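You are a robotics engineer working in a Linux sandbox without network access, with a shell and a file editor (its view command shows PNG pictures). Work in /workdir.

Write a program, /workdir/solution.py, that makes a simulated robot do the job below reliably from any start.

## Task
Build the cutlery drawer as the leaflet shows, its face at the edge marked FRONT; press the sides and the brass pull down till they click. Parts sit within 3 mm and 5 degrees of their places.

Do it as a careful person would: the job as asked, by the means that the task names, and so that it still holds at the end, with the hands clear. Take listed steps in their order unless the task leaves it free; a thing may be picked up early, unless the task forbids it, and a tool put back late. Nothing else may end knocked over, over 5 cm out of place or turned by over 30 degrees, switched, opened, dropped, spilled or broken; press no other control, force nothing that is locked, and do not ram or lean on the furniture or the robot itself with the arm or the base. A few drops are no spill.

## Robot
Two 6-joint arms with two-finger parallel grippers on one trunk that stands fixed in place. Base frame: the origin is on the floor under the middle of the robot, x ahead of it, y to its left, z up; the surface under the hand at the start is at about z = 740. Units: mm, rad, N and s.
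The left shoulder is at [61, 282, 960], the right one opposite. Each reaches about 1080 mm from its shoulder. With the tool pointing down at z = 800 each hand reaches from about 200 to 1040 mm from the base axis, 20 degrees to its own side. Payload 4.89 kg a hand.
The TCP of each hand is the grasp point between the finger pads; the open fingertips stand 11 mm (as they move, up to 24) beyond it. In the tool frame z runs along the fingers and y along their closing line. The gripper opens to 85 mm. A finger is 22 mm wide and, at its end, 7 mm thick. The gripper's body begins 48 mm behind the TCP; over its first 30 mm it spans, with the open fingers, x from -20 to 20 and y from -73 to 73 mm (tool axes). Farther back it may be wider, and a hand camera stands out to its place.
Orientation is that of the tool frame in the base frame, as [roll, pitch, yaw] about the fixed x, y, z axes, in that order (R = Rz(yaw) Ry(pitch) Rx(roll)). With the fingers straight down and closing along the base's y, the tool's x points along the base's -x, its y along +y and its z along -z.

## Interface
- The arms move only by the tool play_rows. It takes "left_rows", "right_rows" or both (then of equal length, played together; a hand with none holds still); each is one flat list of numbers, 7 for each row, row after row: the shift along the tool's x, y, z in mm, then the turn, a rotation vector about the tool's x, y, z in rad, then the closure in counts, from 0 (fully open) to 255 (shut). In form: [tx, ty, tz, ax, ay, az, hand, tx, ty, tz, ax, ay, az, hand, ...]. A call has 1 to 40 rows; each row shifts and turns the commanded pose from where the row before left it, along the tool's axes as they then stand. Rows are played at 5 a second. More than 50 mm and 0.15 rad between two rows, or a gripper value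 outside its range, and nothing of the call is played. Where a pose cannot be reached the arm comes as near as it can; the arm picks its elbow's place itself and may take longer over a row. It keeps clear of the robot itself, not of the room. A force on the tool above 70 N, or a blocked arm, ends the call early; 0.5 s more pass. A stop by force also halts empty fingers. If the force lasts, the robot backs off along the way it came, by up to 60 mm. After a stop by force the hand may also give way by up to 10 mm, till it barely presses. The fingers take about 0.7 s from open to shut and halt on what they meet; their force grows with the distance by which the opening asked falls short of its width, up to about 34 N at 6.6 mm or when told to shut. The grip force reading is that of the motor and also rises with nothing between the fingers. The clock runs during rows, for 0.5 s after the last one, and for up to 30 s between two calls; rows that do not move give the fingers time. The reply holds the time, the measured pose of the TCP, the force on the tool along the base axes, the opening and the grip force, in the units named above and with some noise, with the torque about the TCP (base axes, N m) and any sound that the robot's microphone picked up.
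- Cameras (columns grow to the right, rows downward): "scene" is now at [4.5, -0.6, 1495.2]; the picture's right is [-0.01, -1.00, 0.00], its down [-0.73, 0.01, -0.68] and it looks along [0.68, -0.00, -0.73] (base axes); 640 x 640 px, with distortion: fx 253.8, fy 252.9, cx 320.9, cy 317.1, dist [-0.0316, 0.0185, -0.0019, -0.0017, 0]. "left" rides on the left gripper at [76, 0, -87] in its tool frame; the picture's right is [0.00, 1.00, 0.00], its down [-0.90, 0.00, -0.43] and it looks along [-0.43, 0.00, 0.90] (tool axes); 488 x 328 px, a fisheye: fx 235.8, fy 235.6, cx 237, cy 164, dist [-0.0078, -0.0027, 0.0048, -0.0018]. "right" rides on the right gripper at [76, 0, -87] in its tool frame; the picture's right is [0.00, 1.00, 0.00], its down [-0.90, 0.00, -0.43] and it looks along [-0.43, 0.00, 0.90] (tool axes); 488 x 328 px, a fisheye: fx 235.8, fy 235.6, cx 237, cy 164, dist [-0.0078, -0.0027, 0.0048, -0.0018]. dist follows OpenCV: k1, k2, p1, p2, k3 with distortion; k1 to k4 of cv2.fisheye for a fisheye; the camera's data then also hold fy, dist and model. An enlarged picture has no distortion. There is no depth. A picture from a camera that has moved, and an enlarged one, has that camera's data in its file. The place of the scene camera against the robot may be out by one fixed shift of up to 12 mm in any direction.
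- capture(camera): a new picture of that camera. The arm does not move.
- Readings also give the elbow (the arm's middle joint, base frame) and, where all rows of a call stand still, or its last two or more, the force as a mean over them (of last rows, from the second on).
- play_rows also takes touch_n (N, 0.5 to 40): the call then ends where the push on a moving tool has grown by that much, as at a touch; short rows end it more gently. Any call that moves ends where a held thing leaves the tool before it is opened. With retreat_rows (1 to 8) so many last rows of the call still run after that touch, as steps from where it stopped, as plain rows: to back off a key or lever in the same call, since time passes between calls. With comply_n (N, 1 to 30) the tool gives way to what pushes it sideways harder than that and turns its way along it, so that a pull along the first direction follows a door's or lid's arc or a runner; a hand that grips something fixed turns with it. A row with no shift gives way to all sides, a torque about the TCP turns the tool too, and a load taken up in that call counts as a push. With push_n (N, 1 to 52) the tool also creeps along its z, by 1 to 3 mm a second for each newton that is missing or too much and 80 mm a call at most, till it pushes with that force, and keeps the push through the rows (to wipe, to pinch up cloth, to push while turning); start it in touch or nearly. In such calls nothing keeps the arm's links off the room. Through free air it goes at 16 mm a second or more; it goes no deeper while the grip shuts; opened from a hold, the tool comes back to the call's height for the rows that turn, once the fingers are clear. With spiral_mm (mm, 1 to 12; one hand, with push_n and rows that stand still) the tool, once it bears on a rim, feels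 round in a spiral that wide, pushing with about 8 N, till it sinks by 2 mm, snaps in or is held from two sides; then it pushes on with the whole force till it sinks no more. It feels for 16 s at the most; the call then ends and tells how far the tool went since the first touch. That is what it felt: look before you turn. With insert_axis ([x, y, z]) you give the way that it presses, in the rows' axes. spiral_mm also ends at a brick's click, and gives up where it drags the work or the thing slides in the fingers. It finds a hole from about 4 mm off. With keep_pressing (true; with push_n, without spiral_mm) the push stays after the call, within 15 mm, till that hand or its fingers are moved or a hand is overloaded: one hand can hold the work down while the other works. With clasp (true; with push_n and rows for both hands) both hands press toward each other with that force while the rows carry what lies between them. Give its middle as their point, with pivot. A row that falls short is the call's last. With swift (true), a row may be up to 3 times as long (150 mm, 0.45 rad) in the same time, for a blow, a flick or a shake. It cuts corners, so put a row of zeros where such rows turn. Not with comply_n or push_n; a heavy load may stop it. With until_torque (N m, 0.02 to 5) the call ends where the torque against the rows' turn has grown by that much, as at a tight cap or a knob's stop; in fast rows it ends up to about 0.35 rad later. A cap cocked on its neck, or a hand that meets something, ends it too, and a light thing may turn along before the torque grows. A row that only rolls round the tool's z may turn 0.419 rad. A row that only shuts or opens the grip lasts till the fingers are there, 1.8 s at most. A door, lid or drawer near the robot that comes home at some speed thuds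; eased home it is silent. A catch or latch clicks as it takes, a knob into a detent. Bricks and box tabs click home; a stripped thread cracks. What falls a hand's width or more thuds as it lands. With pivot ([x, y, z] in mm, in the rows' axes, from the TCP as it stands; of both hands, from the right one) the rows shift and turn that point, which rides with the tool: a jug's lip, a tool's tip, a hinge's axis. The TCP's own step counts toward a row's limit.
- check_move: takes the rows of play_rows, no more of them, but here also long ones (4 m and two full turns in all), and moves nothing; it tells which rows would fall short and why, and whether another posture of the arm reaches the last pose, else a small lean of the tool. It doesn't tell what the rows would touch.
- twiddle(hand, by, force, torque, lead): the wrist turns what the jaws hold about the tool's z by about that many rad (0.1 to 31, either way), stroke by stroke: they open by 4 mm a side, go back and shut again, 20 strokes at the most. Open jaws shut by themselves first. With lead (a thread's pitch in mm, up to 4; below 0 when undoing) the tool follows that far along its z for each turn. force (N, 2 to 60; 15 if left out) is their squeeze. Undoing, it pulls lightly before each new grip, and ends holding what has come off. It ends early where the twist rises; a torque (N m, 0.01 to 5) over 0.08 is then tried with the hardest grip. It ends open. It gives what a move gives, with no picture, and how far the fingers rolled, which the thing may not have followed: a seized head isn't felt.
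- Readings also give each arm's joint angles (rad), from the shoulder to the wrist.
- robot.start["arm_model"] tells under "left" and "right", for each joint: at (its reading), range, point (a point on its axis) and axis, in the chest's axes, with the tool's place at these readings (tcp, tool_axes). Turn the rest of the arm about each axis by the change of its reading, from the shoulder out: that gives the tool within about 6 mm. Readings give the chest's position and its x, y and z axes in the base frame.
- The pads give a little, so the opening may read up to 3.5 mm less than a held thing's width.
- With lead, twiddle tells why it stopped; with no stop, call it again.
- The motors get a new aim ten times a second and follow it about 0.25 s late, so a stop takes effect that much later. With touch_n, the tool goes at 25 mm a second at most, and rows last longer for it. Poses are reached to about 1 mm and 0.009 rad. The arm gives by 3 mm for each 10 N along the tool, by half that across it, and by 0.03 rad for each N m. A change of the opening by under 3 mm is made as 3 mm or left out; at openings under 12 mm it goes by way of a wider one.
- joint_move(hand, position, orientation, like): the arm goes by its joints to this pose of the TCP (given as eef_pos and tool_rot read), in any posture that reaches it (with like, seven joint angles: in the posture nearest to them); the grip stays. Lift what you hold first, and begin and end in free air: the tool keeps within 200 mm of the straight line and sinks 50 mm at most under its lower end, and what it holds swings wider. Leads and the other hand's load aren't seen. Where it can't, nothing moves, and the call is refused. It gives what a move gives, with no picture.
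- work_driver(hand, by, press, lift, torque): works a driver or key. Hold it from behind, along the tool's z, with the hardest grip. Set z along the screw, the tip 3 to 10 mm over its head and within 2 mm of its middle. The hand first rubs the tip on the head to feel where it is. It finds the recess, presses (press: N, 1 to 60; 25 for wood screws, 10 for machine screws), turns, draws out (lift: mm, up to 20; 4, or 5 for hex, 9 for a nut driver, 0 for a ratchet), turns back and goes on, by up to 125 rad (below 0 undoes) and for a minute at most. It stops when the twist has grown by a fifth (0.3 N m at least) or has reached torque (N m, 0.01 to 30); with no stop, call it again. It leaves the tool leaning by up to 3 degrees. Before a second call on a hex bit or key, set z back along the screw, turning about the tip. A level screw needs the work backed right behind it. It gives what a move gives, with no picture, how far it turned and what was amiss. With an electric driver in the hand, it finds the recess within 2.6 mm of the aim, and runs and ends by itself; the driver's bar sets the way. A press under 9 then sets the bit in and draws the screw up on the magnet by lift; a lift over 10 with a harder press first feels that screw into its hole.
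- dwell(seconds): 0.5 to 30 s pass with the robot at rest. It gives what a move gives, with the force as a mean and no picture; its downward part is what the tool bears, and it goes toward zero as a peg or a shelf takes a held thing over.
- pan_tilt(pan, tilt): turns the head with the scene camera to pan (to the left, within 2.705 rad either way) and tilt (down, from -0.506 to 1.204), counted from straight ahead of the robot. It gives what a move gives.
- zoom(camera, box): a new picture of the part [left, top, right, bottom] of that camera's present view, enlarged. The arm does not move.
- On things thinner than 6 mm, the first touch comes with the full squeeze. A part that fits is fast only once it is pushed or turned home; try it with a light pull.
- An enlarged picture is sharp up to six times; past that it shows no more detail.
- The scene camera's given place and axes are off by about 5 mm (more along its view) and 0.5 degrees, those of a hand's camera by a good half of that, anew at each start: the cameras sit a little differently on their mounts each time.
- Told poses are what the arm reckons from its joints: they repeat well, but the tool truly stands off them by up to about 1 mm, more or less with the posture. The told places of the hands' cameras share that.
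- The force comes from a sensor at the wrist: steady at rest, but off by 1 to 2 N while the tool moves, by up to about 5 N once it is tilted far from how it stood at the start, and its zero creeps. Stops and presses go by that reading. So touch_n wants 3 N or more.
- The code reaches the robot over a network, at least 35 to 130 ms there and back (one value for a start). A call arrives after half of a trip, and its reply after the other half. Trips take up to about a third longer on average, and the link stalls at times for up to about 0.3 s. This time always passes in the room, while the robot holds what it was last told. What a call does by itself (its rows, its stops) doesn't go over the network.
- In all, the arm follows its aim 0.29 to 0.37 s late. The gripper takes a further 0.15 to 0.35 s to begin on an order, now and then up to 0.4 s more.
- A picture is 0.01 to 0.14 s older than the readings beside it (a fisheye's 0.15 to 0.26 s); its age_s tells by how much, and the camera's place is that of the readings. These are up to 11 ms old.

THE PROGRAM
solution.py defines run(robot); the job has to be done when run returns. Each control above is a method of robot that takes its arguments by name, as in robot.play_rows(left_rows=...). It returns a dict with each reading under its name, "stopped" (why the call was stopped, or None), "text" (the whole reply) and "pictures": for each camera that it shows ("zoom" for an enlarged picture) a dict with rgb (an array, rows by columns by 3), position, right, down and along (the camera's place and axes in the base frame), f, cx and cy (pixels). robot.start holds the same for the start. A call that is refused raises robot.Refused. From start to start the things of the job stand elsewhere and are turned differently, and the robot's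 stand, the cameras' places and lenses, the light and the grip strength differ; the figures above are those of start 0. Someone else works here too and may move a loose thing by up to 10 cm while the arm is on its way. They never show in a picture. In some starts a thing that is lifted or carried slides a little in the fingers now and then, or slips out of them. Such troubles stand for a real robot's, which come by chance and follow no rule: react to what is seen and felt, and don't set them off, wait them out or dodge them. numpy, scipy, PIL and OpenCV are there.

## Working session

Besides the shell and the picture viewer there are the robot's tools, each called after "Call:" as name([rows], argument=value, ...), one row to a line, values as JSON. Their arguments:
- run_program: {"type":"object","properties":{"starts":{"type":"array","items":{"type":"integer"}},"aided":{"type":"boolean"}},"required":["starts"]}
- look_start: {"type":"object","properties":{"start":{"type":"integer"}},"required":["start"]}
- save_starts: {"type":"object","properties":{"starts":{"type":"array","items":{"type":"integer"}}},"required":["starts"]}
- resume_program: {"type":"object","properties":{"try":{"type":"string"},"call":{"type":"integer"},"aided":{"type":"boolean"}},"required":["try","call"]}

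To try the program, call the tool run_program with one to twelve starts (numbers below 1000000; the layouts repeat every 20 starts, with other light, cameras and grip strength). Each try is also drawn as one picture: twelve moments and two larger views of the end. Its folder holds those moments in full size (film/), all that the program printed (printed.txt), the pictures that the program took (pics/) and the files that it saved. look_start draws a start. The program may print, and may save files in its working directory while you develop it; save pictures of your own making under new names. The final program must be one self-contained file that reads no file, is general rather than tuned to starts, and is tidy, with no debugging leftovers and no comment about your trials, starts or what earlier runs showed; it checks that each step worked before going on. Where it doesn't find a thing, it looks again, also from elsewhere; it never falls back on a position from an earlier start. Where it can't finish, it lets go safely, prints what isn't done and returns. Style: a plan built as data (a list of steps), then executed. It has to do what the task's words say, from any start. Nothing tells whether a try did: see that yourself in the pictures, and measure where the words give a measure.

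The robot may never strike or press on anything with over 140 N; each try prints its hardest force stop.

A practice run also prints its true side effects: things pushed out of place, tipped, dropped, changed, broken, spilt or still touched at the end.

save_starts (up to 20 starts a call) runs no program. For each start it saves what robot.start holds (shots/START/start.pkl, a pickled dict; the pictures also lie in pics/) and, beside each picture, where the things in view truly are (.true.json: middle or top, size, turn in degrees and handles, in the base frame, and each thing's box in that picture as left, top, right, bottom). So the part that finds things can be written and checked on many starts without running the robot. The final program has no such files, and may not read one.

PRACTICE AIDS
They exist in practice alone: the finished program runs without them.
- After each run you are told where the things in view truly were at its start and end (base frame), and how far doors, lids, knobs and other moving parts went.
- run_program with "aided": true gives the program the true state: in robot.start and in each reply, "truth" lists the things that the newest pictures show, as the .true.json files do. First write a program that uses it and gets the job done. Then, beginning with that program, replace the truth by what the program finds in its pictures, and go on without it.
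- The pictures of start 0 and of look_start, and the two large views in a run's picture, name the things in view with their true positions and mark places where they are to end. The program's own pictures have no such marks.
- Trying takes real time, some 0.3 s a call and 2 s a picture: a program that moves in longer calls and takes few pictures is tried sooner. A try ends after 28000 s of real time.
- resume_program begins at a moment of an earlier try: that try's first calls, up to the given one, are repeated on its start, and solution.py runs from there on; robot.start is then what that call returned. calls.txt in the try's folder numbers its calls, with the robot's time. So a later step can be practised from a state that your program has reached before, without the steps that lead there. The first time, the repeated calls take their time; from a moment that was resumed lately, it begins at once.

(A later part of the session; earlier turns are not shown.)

Call:
run_program(starts=[290,291,292,293,294,295,296,297,298,299])

```text
start 290: the program ran to its end; ended at 953 s after 548 calls; force stops 0; side effects: none; picture: runs/054_start290/film.png
truly, at the start (base frame, mm): drawer bottom middle [736.0, 31.0, 746.0], turned 93.0 degrees; inner front middle [625.0, -295.0, 784.0], turned -90.0 degrees; drawer back middle [670.0, -295.0, 784.0], turned -90.0 degrees; cross divider middle [508.0, -86.0, 762.0], turned 63.0 degrees; long divider middle [715.0, 310.0, 772.0], turned 0.0 degrees; long divider middle [715.0, 348.0, 772.0], turned 0.0 degrees; long divider middle [715.0, 386.0, 772.0], turned 0.0 degrees; short divider middle [669.0, 424.0, 772.0], turned 0.0 degrees; short divider middle [761.0, 424.0, 772.0], turned 0.0 degrees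; drawer face middle [732.0, -295.0, 797.0], turned -90.0 degrees; top till middle [864.0, -386.0, 751.0], turned -105.0 degrees; left drawer side middle [715.0, 269.0, 779.0], turned -90.0 degrees; right drawer side middle [715.0, 225.0, 779.0], turned -90.0 degrees; edge pull middle [973.0, 335.0, 748.0], turned -147.0 degrees; leaflet middle [1020.0, 9.0, 873.0], turned -90.0 degrees
truly, at the end (base frame, mm): drawer bottom middle [660.0, 18.0, 746.0], turned 84.0 degrees; inner front middle [783.0, 6.0, 786.0], turned 84.0 degrees; drawer back middle [538.0, 30.0, 786.0], turned 84.0 degrees; cross divider middle [603.0, 24.0, 774.0], turned 84.0 degrees; long divider middle [687.0, -42.0, 774.0], turned -5.0 degrees; long divider middle [693.0, 15.0, 774.0], turned -6.0 degrees; long divider middle [699.0, 73.0, 774.0], turned -6.0 degrees; short divider middle [567.0, -12.0, 774.0], turned -5.0 degrees; short divider middle [574.0, 66.0, 774.0], turned -6.0 degrees; drawer face middle [794.0, 6.0, 790.0], turned 84.0 degrees; top till middle [573.0, 27.0, 808.0], turned -96.0 degrees; left drawer side middle [648.0, -104.0, 782.0], turned 84.0 degrees; right drawer side middle [673.0, 141.0, 782.0], turned 84.0 degrees; edge pull middle [814.0, 3.0, 829.0], turned 84.0 degrees
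Setback: the bottom isn't at its site.
Setback: the right side slipped out of the right hand.

start 291: the program ran to its end; ended at 810 s after 501 calls; force stops 0; side effects: none; picture: runs/054_start291/film.png
truly, at the start (base frame, mm): drawer bottom middle [701.0, 65.0, 746.0], turned -83.0 degrees; inner front middle [625.0, -245.0, 784.0], turned -90.0 degrees; drawer back middle [670.0, -245.0, 784.0], turned -90.0 degrees; cross divider middle [516.0, -213.0, 762.0], turned -130.0 degrees; long divider middle [715.0, 360.0, 772.0], turned 0.0 degrees; long divider middle [715.0, 398.0, 772.0], turned 0.0 degrees; long divider middle [715.0, 436.0, 772.0], turned 0.0 degrees; short divider middle [669.0, 474.0, 772.0], turned 0.0 degrees; short divider middle [761.0, 474.0, 772.0], turned 0.0 degrees; drawer face middle [732.0, -245.0, 797.0], turned -90.0 degrees; top till middle [961.0, -244.0, 751.0], turned -86.0 degrees; left drawer side middle [715.0, 319.0, 779.0], turned -90.0 degrees; right drawer side middle [715.0, 275.0, 779.0], turned -90.0 degrees; edge pull middle [968.0, 450.0, 748.0], turned -26.0 degrees
truly, at the end (base frame, mm): drawer bottom middle [668.0, 67.0, 746.0], turned -83.0 degrees; inner front middle [545.0, 51.0, 786.0], turned -83.0 degrees; drawer back middle [790.0, 82.0, 786.0], turned -83.0 degrees; cross divider middle [725.0, 74.0, 774.0], turned -83.0 degrees; long divider middle [628.0, 120.0, 774.0], turned 7.0 degrees; long divider middle [642.0, 4.0, 774.0], turned 7.0 degrees; long divider middle [635.0, 62.0, 774.0], turned 7.0 degrees; short divider middle [753.0, 117.0, 774.0], turned 7.0 degrees; short divider middle [763.0, 39.0, 774.0], turned 7.0 degrees; drawer face middle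 [535.0, 51.0, 790.0], turned -83.0 degrees; top till middle [755.0, 78.0, 808.0], turned -83.0 degrees; left drawer side middle [652.0, 189.0, 782.0], turned -83.0 degrees; right drawer side middle [683.0, -55.0, 782.0], turned -83.0 degrees; edge pull middle [514.0, 48.0, 829.0], turned -83.0 degrees

start 292: the program ran to its end; ended at 884 s after 519 calls; force stops 0; side effects: none; picture: runs/054_start292/film.png
truly, at the start (base frame, mm): drawer bottom middle [629.0, -112.0, 746.0], turned 178.0 degrees; inner front middle [625.0, -445.0, 784.0], turned -90.0 degrees; drawer back middle [670.0, -445.0, 784.0], turned -90.0 degrees; cross divider middle [519.0, -386.0, 762.0], turned 58.0 degrees; long divider middle [715.0, 160.0, 772.0], turned 0.0 degrees; long divider middle [715.0, 198.0, 772.0], turned 0.0 degrees; long divider middle [715.0, 236.0, 772.0], turned 0.0 degrees; short divider middle [669.0, 274.0, 772.0], turned 0.0 degrees; short divider middle [761.0, 274.0, 772.0], turned 0.0 degrees; drawer face middle [732.0, -445.0, 797.0], turned -90.0 degrees; top till middle [883.0, -400.0, 751.0], turned 91.0 degrees; left drawer side middle [715.0, 119.0, 779.0], turned -90.0 degrees; right drawer side middle [715.0, 75.0, 779.0], turned -90.0 degrees; edge pull middle [840.0, 349.0, 748.0], turned -9.0 degrees; leaflet middle [983.0, -36.0, 873.0], turned -96.0 degrees
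truly, at the end (base frame, mm): drawer bottom middle [643.0, -131.0, 746.0], turned 177.0 degrees; inner front middle [649.0, -7.0, 786.0], turned 177.0 degrees; drawer back middle [635.0, -254.0, 786.0], turned 177.0 degrees; cross divider middle [639.0, -188.0, 774.0], turned 177.0 degrees; long divider middle [702.0, -101.0, 774.0], turned -93.0 degrees; long divider middle [586.0, -94.0, 774.0], turned -93.0 degrees; long divider middle [644.0, -98.0, 774.0], turned -93.0 degrees; short divider middle [676.0, -223.0, 774.0], turned -93.0 degrees; short divider middle [598.0, -219.0, 774.0], turned -93.0 degrees; drawer face middle [651.0, 3.0, 790.0], turned 177.0 degrees; top till middle [639.0, -219.0, 808.0], turned 177.0 degrees; left drawer side middle [765.0, -137.0, 782.0], turned 177.0 degrees; right drawer side middle [520.0, -124.0, 782.0], turned 177.0 degrees; edge pull middle [652.0, 24.0, 829.0], turned 177.0 degrees

start 293: the program ran to its end; ended at 1071 s after 606 calls; force stops 0; side effects: none; picture: runs/054_start293/film.png
truly, at the start (base frame, mm): drawer bottom middle [804.0, -12.0, 746.0], turned 84.0 degrees; inner front middle [775.0, -345.0, 784.0], turned -90.0 degrees; drawer back middle [820.0, -345.0, 784.0], turned -90.0 degrees; cross divider middle [651.0, -299.0, 762.0], turned -62.0 degrees; long divider middle [865.0, 260.0, 772.0], turned 0.0 degrees; long divider middle [865.0, 298.0, 772.0], turned 0.0 degrees; long divider middle [865.0, 336.0, 772.0], turned 0.0 degrees; short divider middle [819.0, 374.0, 772.0], turned 0.0 degrees; short divider middle [911.0, 374.0, 772.0], turned 0.0 degrees; drawer face middle [882.0, -345.0, 797.0], turned -90.0 degrees; top till middle [1017.0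, -411.0, 751.0], turned 64.0 degrees; left drawer side middle [865.0, 219.0, 779.0], turned -90.0 degrees; right drawer side middle [865.0, 175.0, 779.0], turned -90.0 degrees; edge pull middle [950.0, 460.0, 748.0], turned -65.0 degrees
truly, at the end (base frame, mm): drawer bottom middle [749.0, -11.0, 746.0], turned 84.0 degrees; inner front middle [872.0, -24.0, 786.0], turned 84.0 degrees; drawer back middle [626.0, 2.0, 786.0], turned 84.0 degrees; cross divider middle [692.0, -5.0, 774.0], turned 84.0 degrees; long divider middle [775.0, -72.0, 774.0], turned -6.0 degrees; long divider middle [782.0, -15.0, 774.0], turned -6.0 degrees; long divider middle [788.0, 44.0, 774.0], turned -6.0 degrees; short divider middle [654.0, -40.0, 774.0], turned -6.0 degrees; short divider middle [664.0, 38.0, 774.0], turned 174.0 degrees; drawer face middle [882.0, -26.0, 790.0], turned 84.0 degrees; top till middle [661.0, -1.0, 808.0], turned 84.0 degrees; left drawer side middle [735.0, -133.0, 782.0], turned 84.0 degrees; right drawer side middle [763.0, 111.0, 782.0], turned 84.0 degrees; edge pull middle [903.0, -29.0, 829.0], turned 83.0 degrees
Setback: the long divider isn't where it was.
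Setback: the short divider slipped out of the left hand.
Setback: the till slipped out of the right hand.

start 294: the program ran to its end; ended at 909 s after 530 calls; force stops 0; side effects: none; picture: runs/054_start294/film.png
truly, at the start (base frame, mm): drawer bottom middle [754.0, -78.0, 746.0], turned -95.0 degrees; inner front middle [725.0, -395.0, 784.0], turned -90.0 degrees; drawer back middle [770.0, -395.0, 784.0], turned -90.0 degrees; cross divider middle [611.0, -333.0, 746.0], turned 103.0 degrees; long divider middle [815.0, 210.0, 772.0], turned 0.0 degrees; long divider middle [815.0, 248.0, 772.0], turned 0.0 degrees; long divider middle [815.0, 286.0, 772.0], turned 0.0 degrees; short divider middle [769.0, 324.0, 772.0], turned 0.0 degrees; short divider middle [861.0, 324.0, 772.0], turned 0.0 degrees; drawer face middle [832.0, -395.0, 797.0], turned -90.0 degrees; top till middle [928.0, -402.0, 751.0], turned -81.0 degrees; left drawer side middle [815.0, 169.0, 779.0], turned -90.0 degrees; right drawer side middle [815.0, 125.0, 779.0], turned -90.0 degrees; edge pull middle [1039.0, 317.0, 748.0], turned -20.0 degrees
truly, at the end (base frame, mm): drawer bottom middle [728.0, -55.0, 746.0], turned -89.0 degrees; inner front middle [604.0, -56.0, 786.0], turned -89.0 degrees; drawer back middle [851.0, -52.0, 786.0], turned -89.0 degrees; cross divider middle [785.0, -54.0, 774.0], turned 91.0 degrees; long divider middle [694.0, 3.0, 774.0], turned 1.0 degrees; long divider middle [696.0, -113.0, 774.0], turned 1.0 degrees; long divider middle [695.0, -55.0, 774.0], turned 1.0 degrees; short divider middle [817.0, -14.0, 774.0], turned 1.0 degrees; short divider middle [819.0, -92.0, 774.0], turned 1.0 degrees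; drawer face middle [594.0, -56.0, 790.0], turned -89.0 degrees; top till middle [815.0, -53.0, 808.0], turned -89.0 degrees; left drawer side middle [726.0, 68.0, 782.0], turned -89.0 degrees; right drawer side middle [729.0, -178.0, 782.0], turned -89.0 degrees; edge pull middle [573.0, -56.0, 829.0], turned -89.0 degrees

start 295: the program ran to its end; ended at 820 s after 492 calls; force stops 0; side effects: none; picture: runs/054_start295/film.png
truly, at the start (base frame, mm): drawer bottom middle [783.0, -29.0, 746.0], turned -100.0 degrees; inner front middle [725.0, -345.0, 784.0], turned -90.0 degrees; drawer back middle [770.0, -345.0, 784.0], turned -90.0 degrees; cross divider middle [617.0, -324.0, 762.0], turned -93.0 degrees; long divider middle [815.0, 260.0, 772.0], turned 0.0 degrees; long divider middle [815.0, 298.0, 772.0], turned 0.0 degrees; long divider middle [815.0, 336.0, 772.0], turned 0.0 degrees; short divider middle [769.0, 374.0, 772.0], turned 0.0 degrees; short divider middle [861.0, 374.0, 772.0], turned 0.0 degrees; drawer face middle [832.0, -345.0, 797.0], turned -90.0 degrees; top till middle [986.0, -425.0, 751.0], turned 53.0 degrees; left drawer side middle [815.0, 219.0, 779.0], turned -90.0 degrees; right drawer side middle [815.0, 175.0, 779.0], turned -90.0 degrees; edge pull middle [635.0, 302.0, 748.0], turned -104.0 degrees
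truly, at the end (base frame, mm): drawer bottom middle [727.0, -11.0, 746.0], turned -100.0 degrees; inner front middle [606.0, 11.0, 786.0], turned -100.0 degrees; drawer back middle [848.0, -32.0, 786.0], turned -100.0 degrees; cross divider middle [784.0, -21.0, 774.0], turned -100.0 degrees; long divider middle [705.0, 52.0, 774.0], turned -10.0 degrees; long divider middle [695.0, -5.0, 774.0], turned -10.0 degrees; long divider middle [685.0, -62.0, 774.0], turned -10.0 degrees; short divider middle [823.0, 12.0, 774.0], turned -10.0 degrees; short divider middle [809.0, -65.0, 774.0], turned -10.0 degrees; drawer face middle [596.0, 13.0, 790.0], turned -100.0 degrees; top till middle [814.0, -26.0, 808.0], turned 80.0 degrees; left drawer side middle [748.0, 110.0, 782.0], turned -100.0 degrees; right drawer side middle [706.0, -132.0, 782.0], turned -100.0 degrees; edge pull middle [575.0, 17.0, 829.0], turned -100.0 degrees

start 296: the program ran to its end; ended at 961 s after 573 calls; force stops 0; side effects: none; picture: runs/054_start296/film.png
truly, at the start (base frame, mm): drawer bottom middle [708.0, -55.0, 746.0], turned -87.0 degrees; inner front middle [625.0, -395.0, 784.0], turned -90.0 degrees; drawer back middle [670.0, -395.0, 784.0], turned -90.0 degrees; cross divider middle [580.0, -395.0, 772.0], turned -90.0 degrees; long divider middle [715.0, 210.0, 772.0], turned 0.0 degrees; long divider middle [715.0, 248.0, 772.0], turned 0.0 degrees; long divider middle [715.0, 286.0, 772.0], turned 0.0 degrees; short divider middle [669.0, 324.0, 772.0], turned 0.0 degrees; short divider middle [761.0, 324.0, 772.0], turned 0.0 degrees; drawer face middle [732.0, -395.0, 797.0], turned -90.0 degrees; top till middle [838.0, -354.0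, 751.0], turned -110.0 degrees; left drawer side middle [715.0, 169.0, 779.0], turned -90.0 degrees; right drawer side middle [715.0, 125.0, 779.0], turned -90.0 degrees; edge pull middle [775.0, 401.0, 748.0], turned 86.0 degrees
truly, at the end (base frame, mm): drawer bottom middle [708.0, -55.0, 746.0], turned -86.0 degrees; inner front middle [585.0, -63.0, 786.0], turned -86.0 degrees; drawer back middle [831.0, -47.0, 786.0], turned -86.0 degrees; cross divider middle [766.0, -51.0, 774.0], turned -87.0 degrees; long divider middle [672.0, 1.0, 774.0], turned 4.0 degrees; long divider middle [676.0, -57.0, 774.0], turned 4.0 degrees; long divider middle [680.0, -115.0, 774.0], turned 4.0 degrees; short divider middle [796.0, -10.0, 774.0], turned 4.0 degrees; short divider middle [801.0, -88.0, 774.0], turned 4.0 degrees; drawer face middle [575.0, -62.0, 790.0], turned -86.0 degrees; top till middle [797.0, -50.0, 808.0], turned -86.0 degrees; left drawer side middle [701.0, 68.0, 782.0], turned -87.0 degrees; right drawer side middle [716.0, -178.0, 782.0], turned -86.0 degrees; edge pull middle [554.0, -64.0, 829.0], turned -86.0 degrees
Setback: the till isn't where it was.

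start 297: the program ran to its end; ended at 923 s after 519 calls; force stops 0; side effects: none; picture: runs/054_start297/film.png
truly, at the start (base frame, mm): drawer bottom middle [806.0, 4.0, 746.0], turned 93.0 degrees; inner front middle [725.0, -345.0, 784.0], turned -90.0 degrees; drawer back middle [770.0, -345.0, 784.0], turned -90.0 degrees; cross divider middle [787.0, -172.0, 762.0], turned -179.0 degrees; long divider middle [815.0, 260.0, 772.0], turned 0.0 degrees; long divider middle [815.0, 298.0, 772.0], turned 0.0 degrees; long divider middle [815.0, 336.0, 772.0], turned 0.0 degrees; short divider middle [769.0, 374.0, 772.0], turned 0.0 degrees; short divider middle [861.0, 374.0, 772.0], turned 0.0 degrees; drawer face middle [832.0, -345.0, 797.0], turned -90.0 degrees; top till middle [1002.0, -367.0, 751.0], turned -158.0 degrees; left drawer side middle [815.0, 219.0, 779.0], turned -90.0 degrees; right drawer side middle [815.0, 175.0, 779.0], turned -90.0 degrees; edge pull middle [1100.0, 312.0, 748.0], turned -172.0 degrees
truly, at the end (base frame, mm): drawer bottom middle [714.0, -35.0, 746.0], turned 94.0 degrees; inner front middle [837.0, -28.0, 786.0], turned 94.0 degrees; drawer back middle [591.0, -43.0, 786.0], turned 93.0 degrees; cross divider middle [655.0, -39.0, 774.0], turned 94.0 degrees; long divider middle [750.0, -91.0, 774.0], turned 3.0 degrees; long divider middle [746.0, -33.0, 774.0], turned 3.0 degrees; long divider middle [742.0, 25.0, 774.0], turned 3.0 degrees; short divider middle [625.0, -79.0, 774.0], turned 3.0 degrees; short divider middle [621.0, -2.0, 774.0], turned 4.0 degrees; drawer face middle [847.0, -27.0, 790.0], turned 94.0 degrees; top till middle [627.0, -40.0, 808.0], turned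 -87.0 degrees; left drawer side middle [721.0, -158.0, 782.0], turned 93.0 degrees; right drawer side middle [706.0, 88.0, 782.0], turned 94.0 degrees; edge pull middle [868.0, -26.0, 829.0], turned 94.0 degrees
Setback: the back slipped out of the right hand.

start 298: the program ran to its end; ended at 770 s after 471 calls; force stops 0; side effects: none; picture: runs/054_start298/film.png
truly, at the start (base frame, mm): drawer bottom middle [673.0, 20.0, 746.0], turned -3.0 degrees; inner front middle [625.0, -295.0, 784.0], turned -90.0 degrees; drawer back middle [670.0, -295.0, 784.0], turned -90.0 degrees; cross divider middle [477.0, -164.0, 762.0], turned -101.0 degrees; long divider middle [715.0, 310.0, 772.0], turned 0.0 degrees; long divider middle [715.0, 348.0, 772.0], turned 0.0 degrees; long divider middle [715.0, 386.0, 772.0], turned 0.0 degrees; short divider middle [669.0, 424.0, 772.0], turned 0.0 degrees; short divider middle [761.0, 424.0, 772.0], turned 0.0 degrees; drawer face middle [732.0, -295.0, 797.0], turned -90.0 degrees; top till middle [956.0, -303.0, 751.0], turned 133.0 degrees; left drawer side middle [715.0, 269.0, 779.0], turned -90.0 degrees; right drawer side middle [715.0, 225.0, 779.0], turned -90.0 degrees; edge pull middle [877.0, 378.0, 748.0], turned -34.0 degrees
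truly, at the end (base frame, mm): drawer bottom middle [708.0, 40.0, 746.0], turned -3.0 degrees; inner front middle [702.0, -83.0, 786.0], turned -3.0 degrees; drawer back middle [714.0, 163.0, 786.0], turned -3.0 degrees; cross divider middle [711.0, 98.0, 774.0], turned -3.0 degrees; long divider middle [649.0, 10.0, 774.0], turned -93.0 degrees; long divider middle [764.0, 4.0, 774.0], turned -93.0 degrees; long divider middle [707.0, 7.0, 774.0], turned -93.0 degrees; short divider middle [674.0, 132.0, 774.0], turned -93.0 degrees; short divider middle [751.0, 128.0, 774.0], turned -93.0 degrees; drawer face middle [701.0, -93.0, 790.0], turned -3.0 degrees; top till middle [713.0, 127.0, 808.0], turned 177.0 degrees; left drawer side middle [585.0, 47.0, 782.0], turned -3.0 degrees; right drawer side middle [831.0, 34.0, 782.0], turned -3.0 degrees; edge pull middle [699.0, -115.0, 829.0], turned -3.0 degrees

start 299: the program ran to its end; ended at 825 s after 493 calls; force stops 0; side effects: none; picture: runs/054_start299/film.png
truly, at the start (base frame, mm): drawer bottom middle [733.0, 29.0, 746.0], turned -175.0 degrees; inner front middle [625.0, -295.0, 784.0], turned -90.0 degrees; drawer back middle [670.0, -295.0, 784.0], turned -90.0 degrees; cross divider middle [518.0, -118.0, 762.0], turned -121.0 degrees; long divider middle [715.0, 310.0, 772.0], turned 0.0 degrees; long divider middle [715.0, 348.0, 772.0], turned 0.0 degrees; long divider middle [715.0, 386.0, 772.0], turned 0.0 degrees; short divider middle [669.0, 424.0, 772.0], turned 0.0 degrees; short divider middle [761.0, 424.0, 772.0], turned 0.0 degrees; drawer face middle [732.0, -295.0, 797.0], turned -90.0 degrees; top till middle [926.0, -271.0, 751.0], turned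 26.0 degrees; left drawer side middle [715.0, 269.0, 779.0], turned -90.0 degrees; right drawer side middle [715.0, 225.0, 779.0], turned -90.0 degrees; edge pull middle [958.0, 444.0, 748.0], turned 11.0 degrees
truly, at the end (base frame, mm): drawer bottom middle [681.0, 13.0, 746.0], turned -174.0 degrees; inner front middle [668.0, 136.0, 786.0], turned -174.0 degrees; drawer back middle [694.0, -110.0, 786.0], turned -174.0 degrees; cross divider middle [687.0, -45.0, 774.0], turned -174.0 degrees; long divider middle [735.0, 51.0, 774.0], turned -84.0 degrees; long divider middle [620.0, 39.0, 774.0], turned -84.0 degrees; long divider middle [677.0, 46.0, 774.0], turned -84.0 degrees; short divider middle [729.0, -74.0, 774.0], turned -84.0 degrees; short divider middle [652.0, -81.0, 774.0], turned -84.0 degrees; drawer face middle [668.0, 146.0, 790.0], turned -174.0 degrees; top till middle [690.0, -74.0, 808.0], turned 6.0 degrees; left drawer side middle [803.0, 26.0, 782.0], turned -174.0 degrees; right drawer side middle [559.0, 1.0, 782.0], turned -174.0 degrees; edge pull middle [666.0, 167.0, 829.0], turned -174.0 degrees
```

```bash
cd /workdir && cat dev/measure.py && cat > /tmp/m054.txt <<'EOF'
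290 660 18 746 84 783 6 786 84 538 30 786 84 603 24 774 84 687 -42 774 -5 693 15 774 -6 699 73 774 -6 567 -12 774 -5 574 66 774 -6 794 6 790 84 573 27 808 -96 648 -104 782 84 673 141 782 84 814 3 829 84
291 668 67 746 -83 545 51 786 -83 790 82 786 -83 725 74 774 -83 628 120 774 7 642 4 774 7 635 62 774 7 753 117 774 7 763 39 774 7 535 51 790 -83 755 78 808 -83 652 189 782 -83 683 -55 782 -83 514 48 829 -83
292 643 -131 746 177 649 -7 786 177 635 -254 786 177 639 -188 774 177 702 -101 774 -93 586 -94 774 -93 644 -98 774 -93 676 -223 774 -93 598 -219 774 -93 651 3 790 177 639 -219 808 177 765 -137 782 177 520 -124 782 177 652 24 829 177
293 749 -11 746 84 872 -24 786 84 626 2 786 84 692 -5 774 84 775 -72 774 -6 782 -15 774 -6 788 44 774 -6 654 -40 774 -6 664 38 774 174 882 -26 790 84 661 -1 808 84 735 -133 782 84 763 111 782 84 903 -29 829 83
294 728 -55 746 -89 604 -56 786 -89 851 -52 786 -89 785 -54 774 91 694 3 774 1 696 -113 774 1 695 -55 774 1 817 -14 774 1 819 -92 774 1 594 -56 790 -89 815 -53 808 -89 726 68 782 -89 729 -178 782 -89 573 -56 829 -89
295 727 -11 746 -100 606 11 786 -100 848 -32 786 -100 784 -21 774 -100 705 52 774 -10 695 -5 774 -10 685 -62 774 -10 823 12 774 -10 809 -65 774 -10 596 13 790 -100 814 -26 808 80 748 110 782 -100 706 -132 782 -100 575 17 829 -100
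296 708 -55 746 -86 585 -63 786 -86 831 -47 786 -86 766 -51 774 -87 672 1 774 4 676 -57 774 4 680 -115 774 4 796 -10 774 4 801 -88 774 4 575 -62 790 -86 797 -50 808 -86 701 68 782 -87 716 -178 782 -86 554 -64 829 -86
297 714 -35 746 94 837 -28 786 94 591 -43 786 93 655 -39 774 94 750 -91 774 3 746 -33 774 3 742 25 774 3 625 -79 774 3 621 -2 774 4 847 -27 790 94 627 -40 808 -87 721 -158 782 93 706 88 782 94 868 -26 829 94
298 708 40 746 -3 702 -83 786 -3 714 163 786 -3 711 98 774 -3 649 10 774 -93 764 4 774 -93 707 7 774 -93 674 132 774 -93 751 128 774 -93 701 -93 790 -3 713 127 808 177 585 47 782 -3 831 34 782 -3 699 -115 829 -3
299 681 13 746 -174 668 136 786 -174 694 -110 786 -174 687 -45 774 -174 735 51 774 -84 620 39 774 -84 677 46 774 -84 729 -74 774 -84 652 -81 774 -84 668 146 790 -174 690 -74 808 6 803 26 782 -174 559 1 782 -174 666 167 829 -174
EOF
python3 dev/measure.py /tmp/m054.txt; ls runs/054_start290; for s in 290 293 296 297; do echo == $s; cat runs/054_start$s/printed.txt; done
```

```text
# end states as told by run_program -> offsets from the seats, in the drawer's frame
import sys, re, numpy as np
SEATS={'bottom':[(0,0,746,0)],'if':[(0,-123,786,0)],'back':[(0,123,786,0)],'cross':[(0,58,774,0)],
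 'long':[(x,-32.5,774,90) for x in(-58,0,58)],'short':[(x,90.5,774,90) for x in(-38.7,38.7)],
 'face':[(0,-133.7,790,0)],'till':[(0,88,808,0)],'ls':[(-123,0,782,0)],'rs':[(123,0,782,0)],'pull':[(0,-154.4,829.5,0)]}
ORDER='bottom if back cross long long long short short face till ls rs pull'.split()
for line in open(sys.argv[1]):
    v=list(map(float,line.split())); start,v=int(v[0]),np.array(v[1:]).reshape(-1,4)
    # the yaw is told to a degree only: refine it by the sides and the boards
    a=v[12,:2]-v[11,:2]; b=v[2,:2]-v[1,:2]; yaw=np.arctan2(a[1]-b[0],a[0]+b[1])
    assert abs((np.degrees(yaw)-v[0,3]+180)%360-180)<1.2,'front'
    R=np.array([[np.cos(yaw),np.sin(yaw)],[-np.sin(yaw),np.cos(yaw)]]); out=[]
    for n,p in zip(ORDER,v):
        q=np.r_[R@(p[:2]-v[0,:2]),p[2]]
        s=min(SEATS[n],key=lambda s:np.linalg.norm(q-s[:3])); period=180 if n in('long','short','till','cross') else 360
        out.append((np.linalg.norm(q-s[:3]),abs((p[3]-v[0,3]-s[3]+period/2)%period-period/2),n,(q-s[:3]).round(1)))
    w=max(out,key=lambda o:o[0]); print(start,'worst %.1f mm'%w[0],w[2],w[3],'turn %.0f'%max(o[1] for o in out),'| face',out[9][3],'till',out[10][3],'pull',out[13][3])
290 worst 1.6 mm face [ 1.4 -0.8  0. ] turn 1 | face [ 1.4 -0.8  0. ] till [ 0.3 -0.5  0. ] pull [ 0.4 -0.3 -0.5]
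291 worst 1.7 mm long [ 1.2 -1.2  0. ] turn 0 | face [-0.9 -0.3  0. ] till [ 0.  -0.3  0. ] pull [-0.5 -0.8 -0.5]
292 worst 1.6 mm long [ 0.9 -1.3  0. ] turn 0 | face [-0.6 -0.5  0. ] till [-0.8  0.1  0. ] pull [-0.5 -0.9 -0.5]
293 worst 1.3 mm pull [-1.  -0.6 -0.5] turn 1 | face [-0.3 -0.1  0. ] till [0.3 0.6 0. ] pull [-1.  -0.6 -0.5]
294 worst 1.4 mm pull [-1.2 -0.6 -0.5] turn 0 | face [-0.9 -0.3  0. ] till [-0.8 -1.   0. ] pull [-1.2 -0.6 -0.5]
295 worst 1.4 mm pull [-1.3 -0.2 -0.5] turn 0 | face [-1.   0.5  0. ] till [-0.3  0.3  0. ] pull [-1.3 -0.2 -0.5]
296 worst 1.5 mm face [-1.4  0.5  0. ] turn 1 | face [-1.4  0.5  0. ] till [0.6 1.1 0. ] pull [-0.7  0.1 -0.5]
297 worst 1.2 mm cross [-0.4  1.1  0. ] turn 1 | face [-0.1  0.5  0. ] till [ 0.3 -0.9  0. ] pull [-0.4  0.1 -0.5]
298 worst 1.5 mm pull [-1.1 -0.9 -0.5] turn 0 | face [-0.2  0.5  0. ] till [ 0.6 -0.9  0. ] pull [-1.1 -0.9 -0.5]
299 worst 1.2 mm pull [-1.  -0.3 -0.5] turn 0 | face [-0.8  0.1  0. ] till [ 0.1 -0.5  0. ] pull [-1.  -0.3 -0.5]
calls.txt
film
film.png
pics
printed.txt
solution.py
== 290
Setback: the bottom isn't at its site.
Setback: the right side slipped out of the right hand.
== 293
Setback: the long divider isn't where it was.
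Setback: the short divider slipped out of the left hand.
Setback: the till slipped out of the right hand.
== 296
Setback: the till isn't where it was.
== 297
Setback: the back slipped out of the right hand.
```

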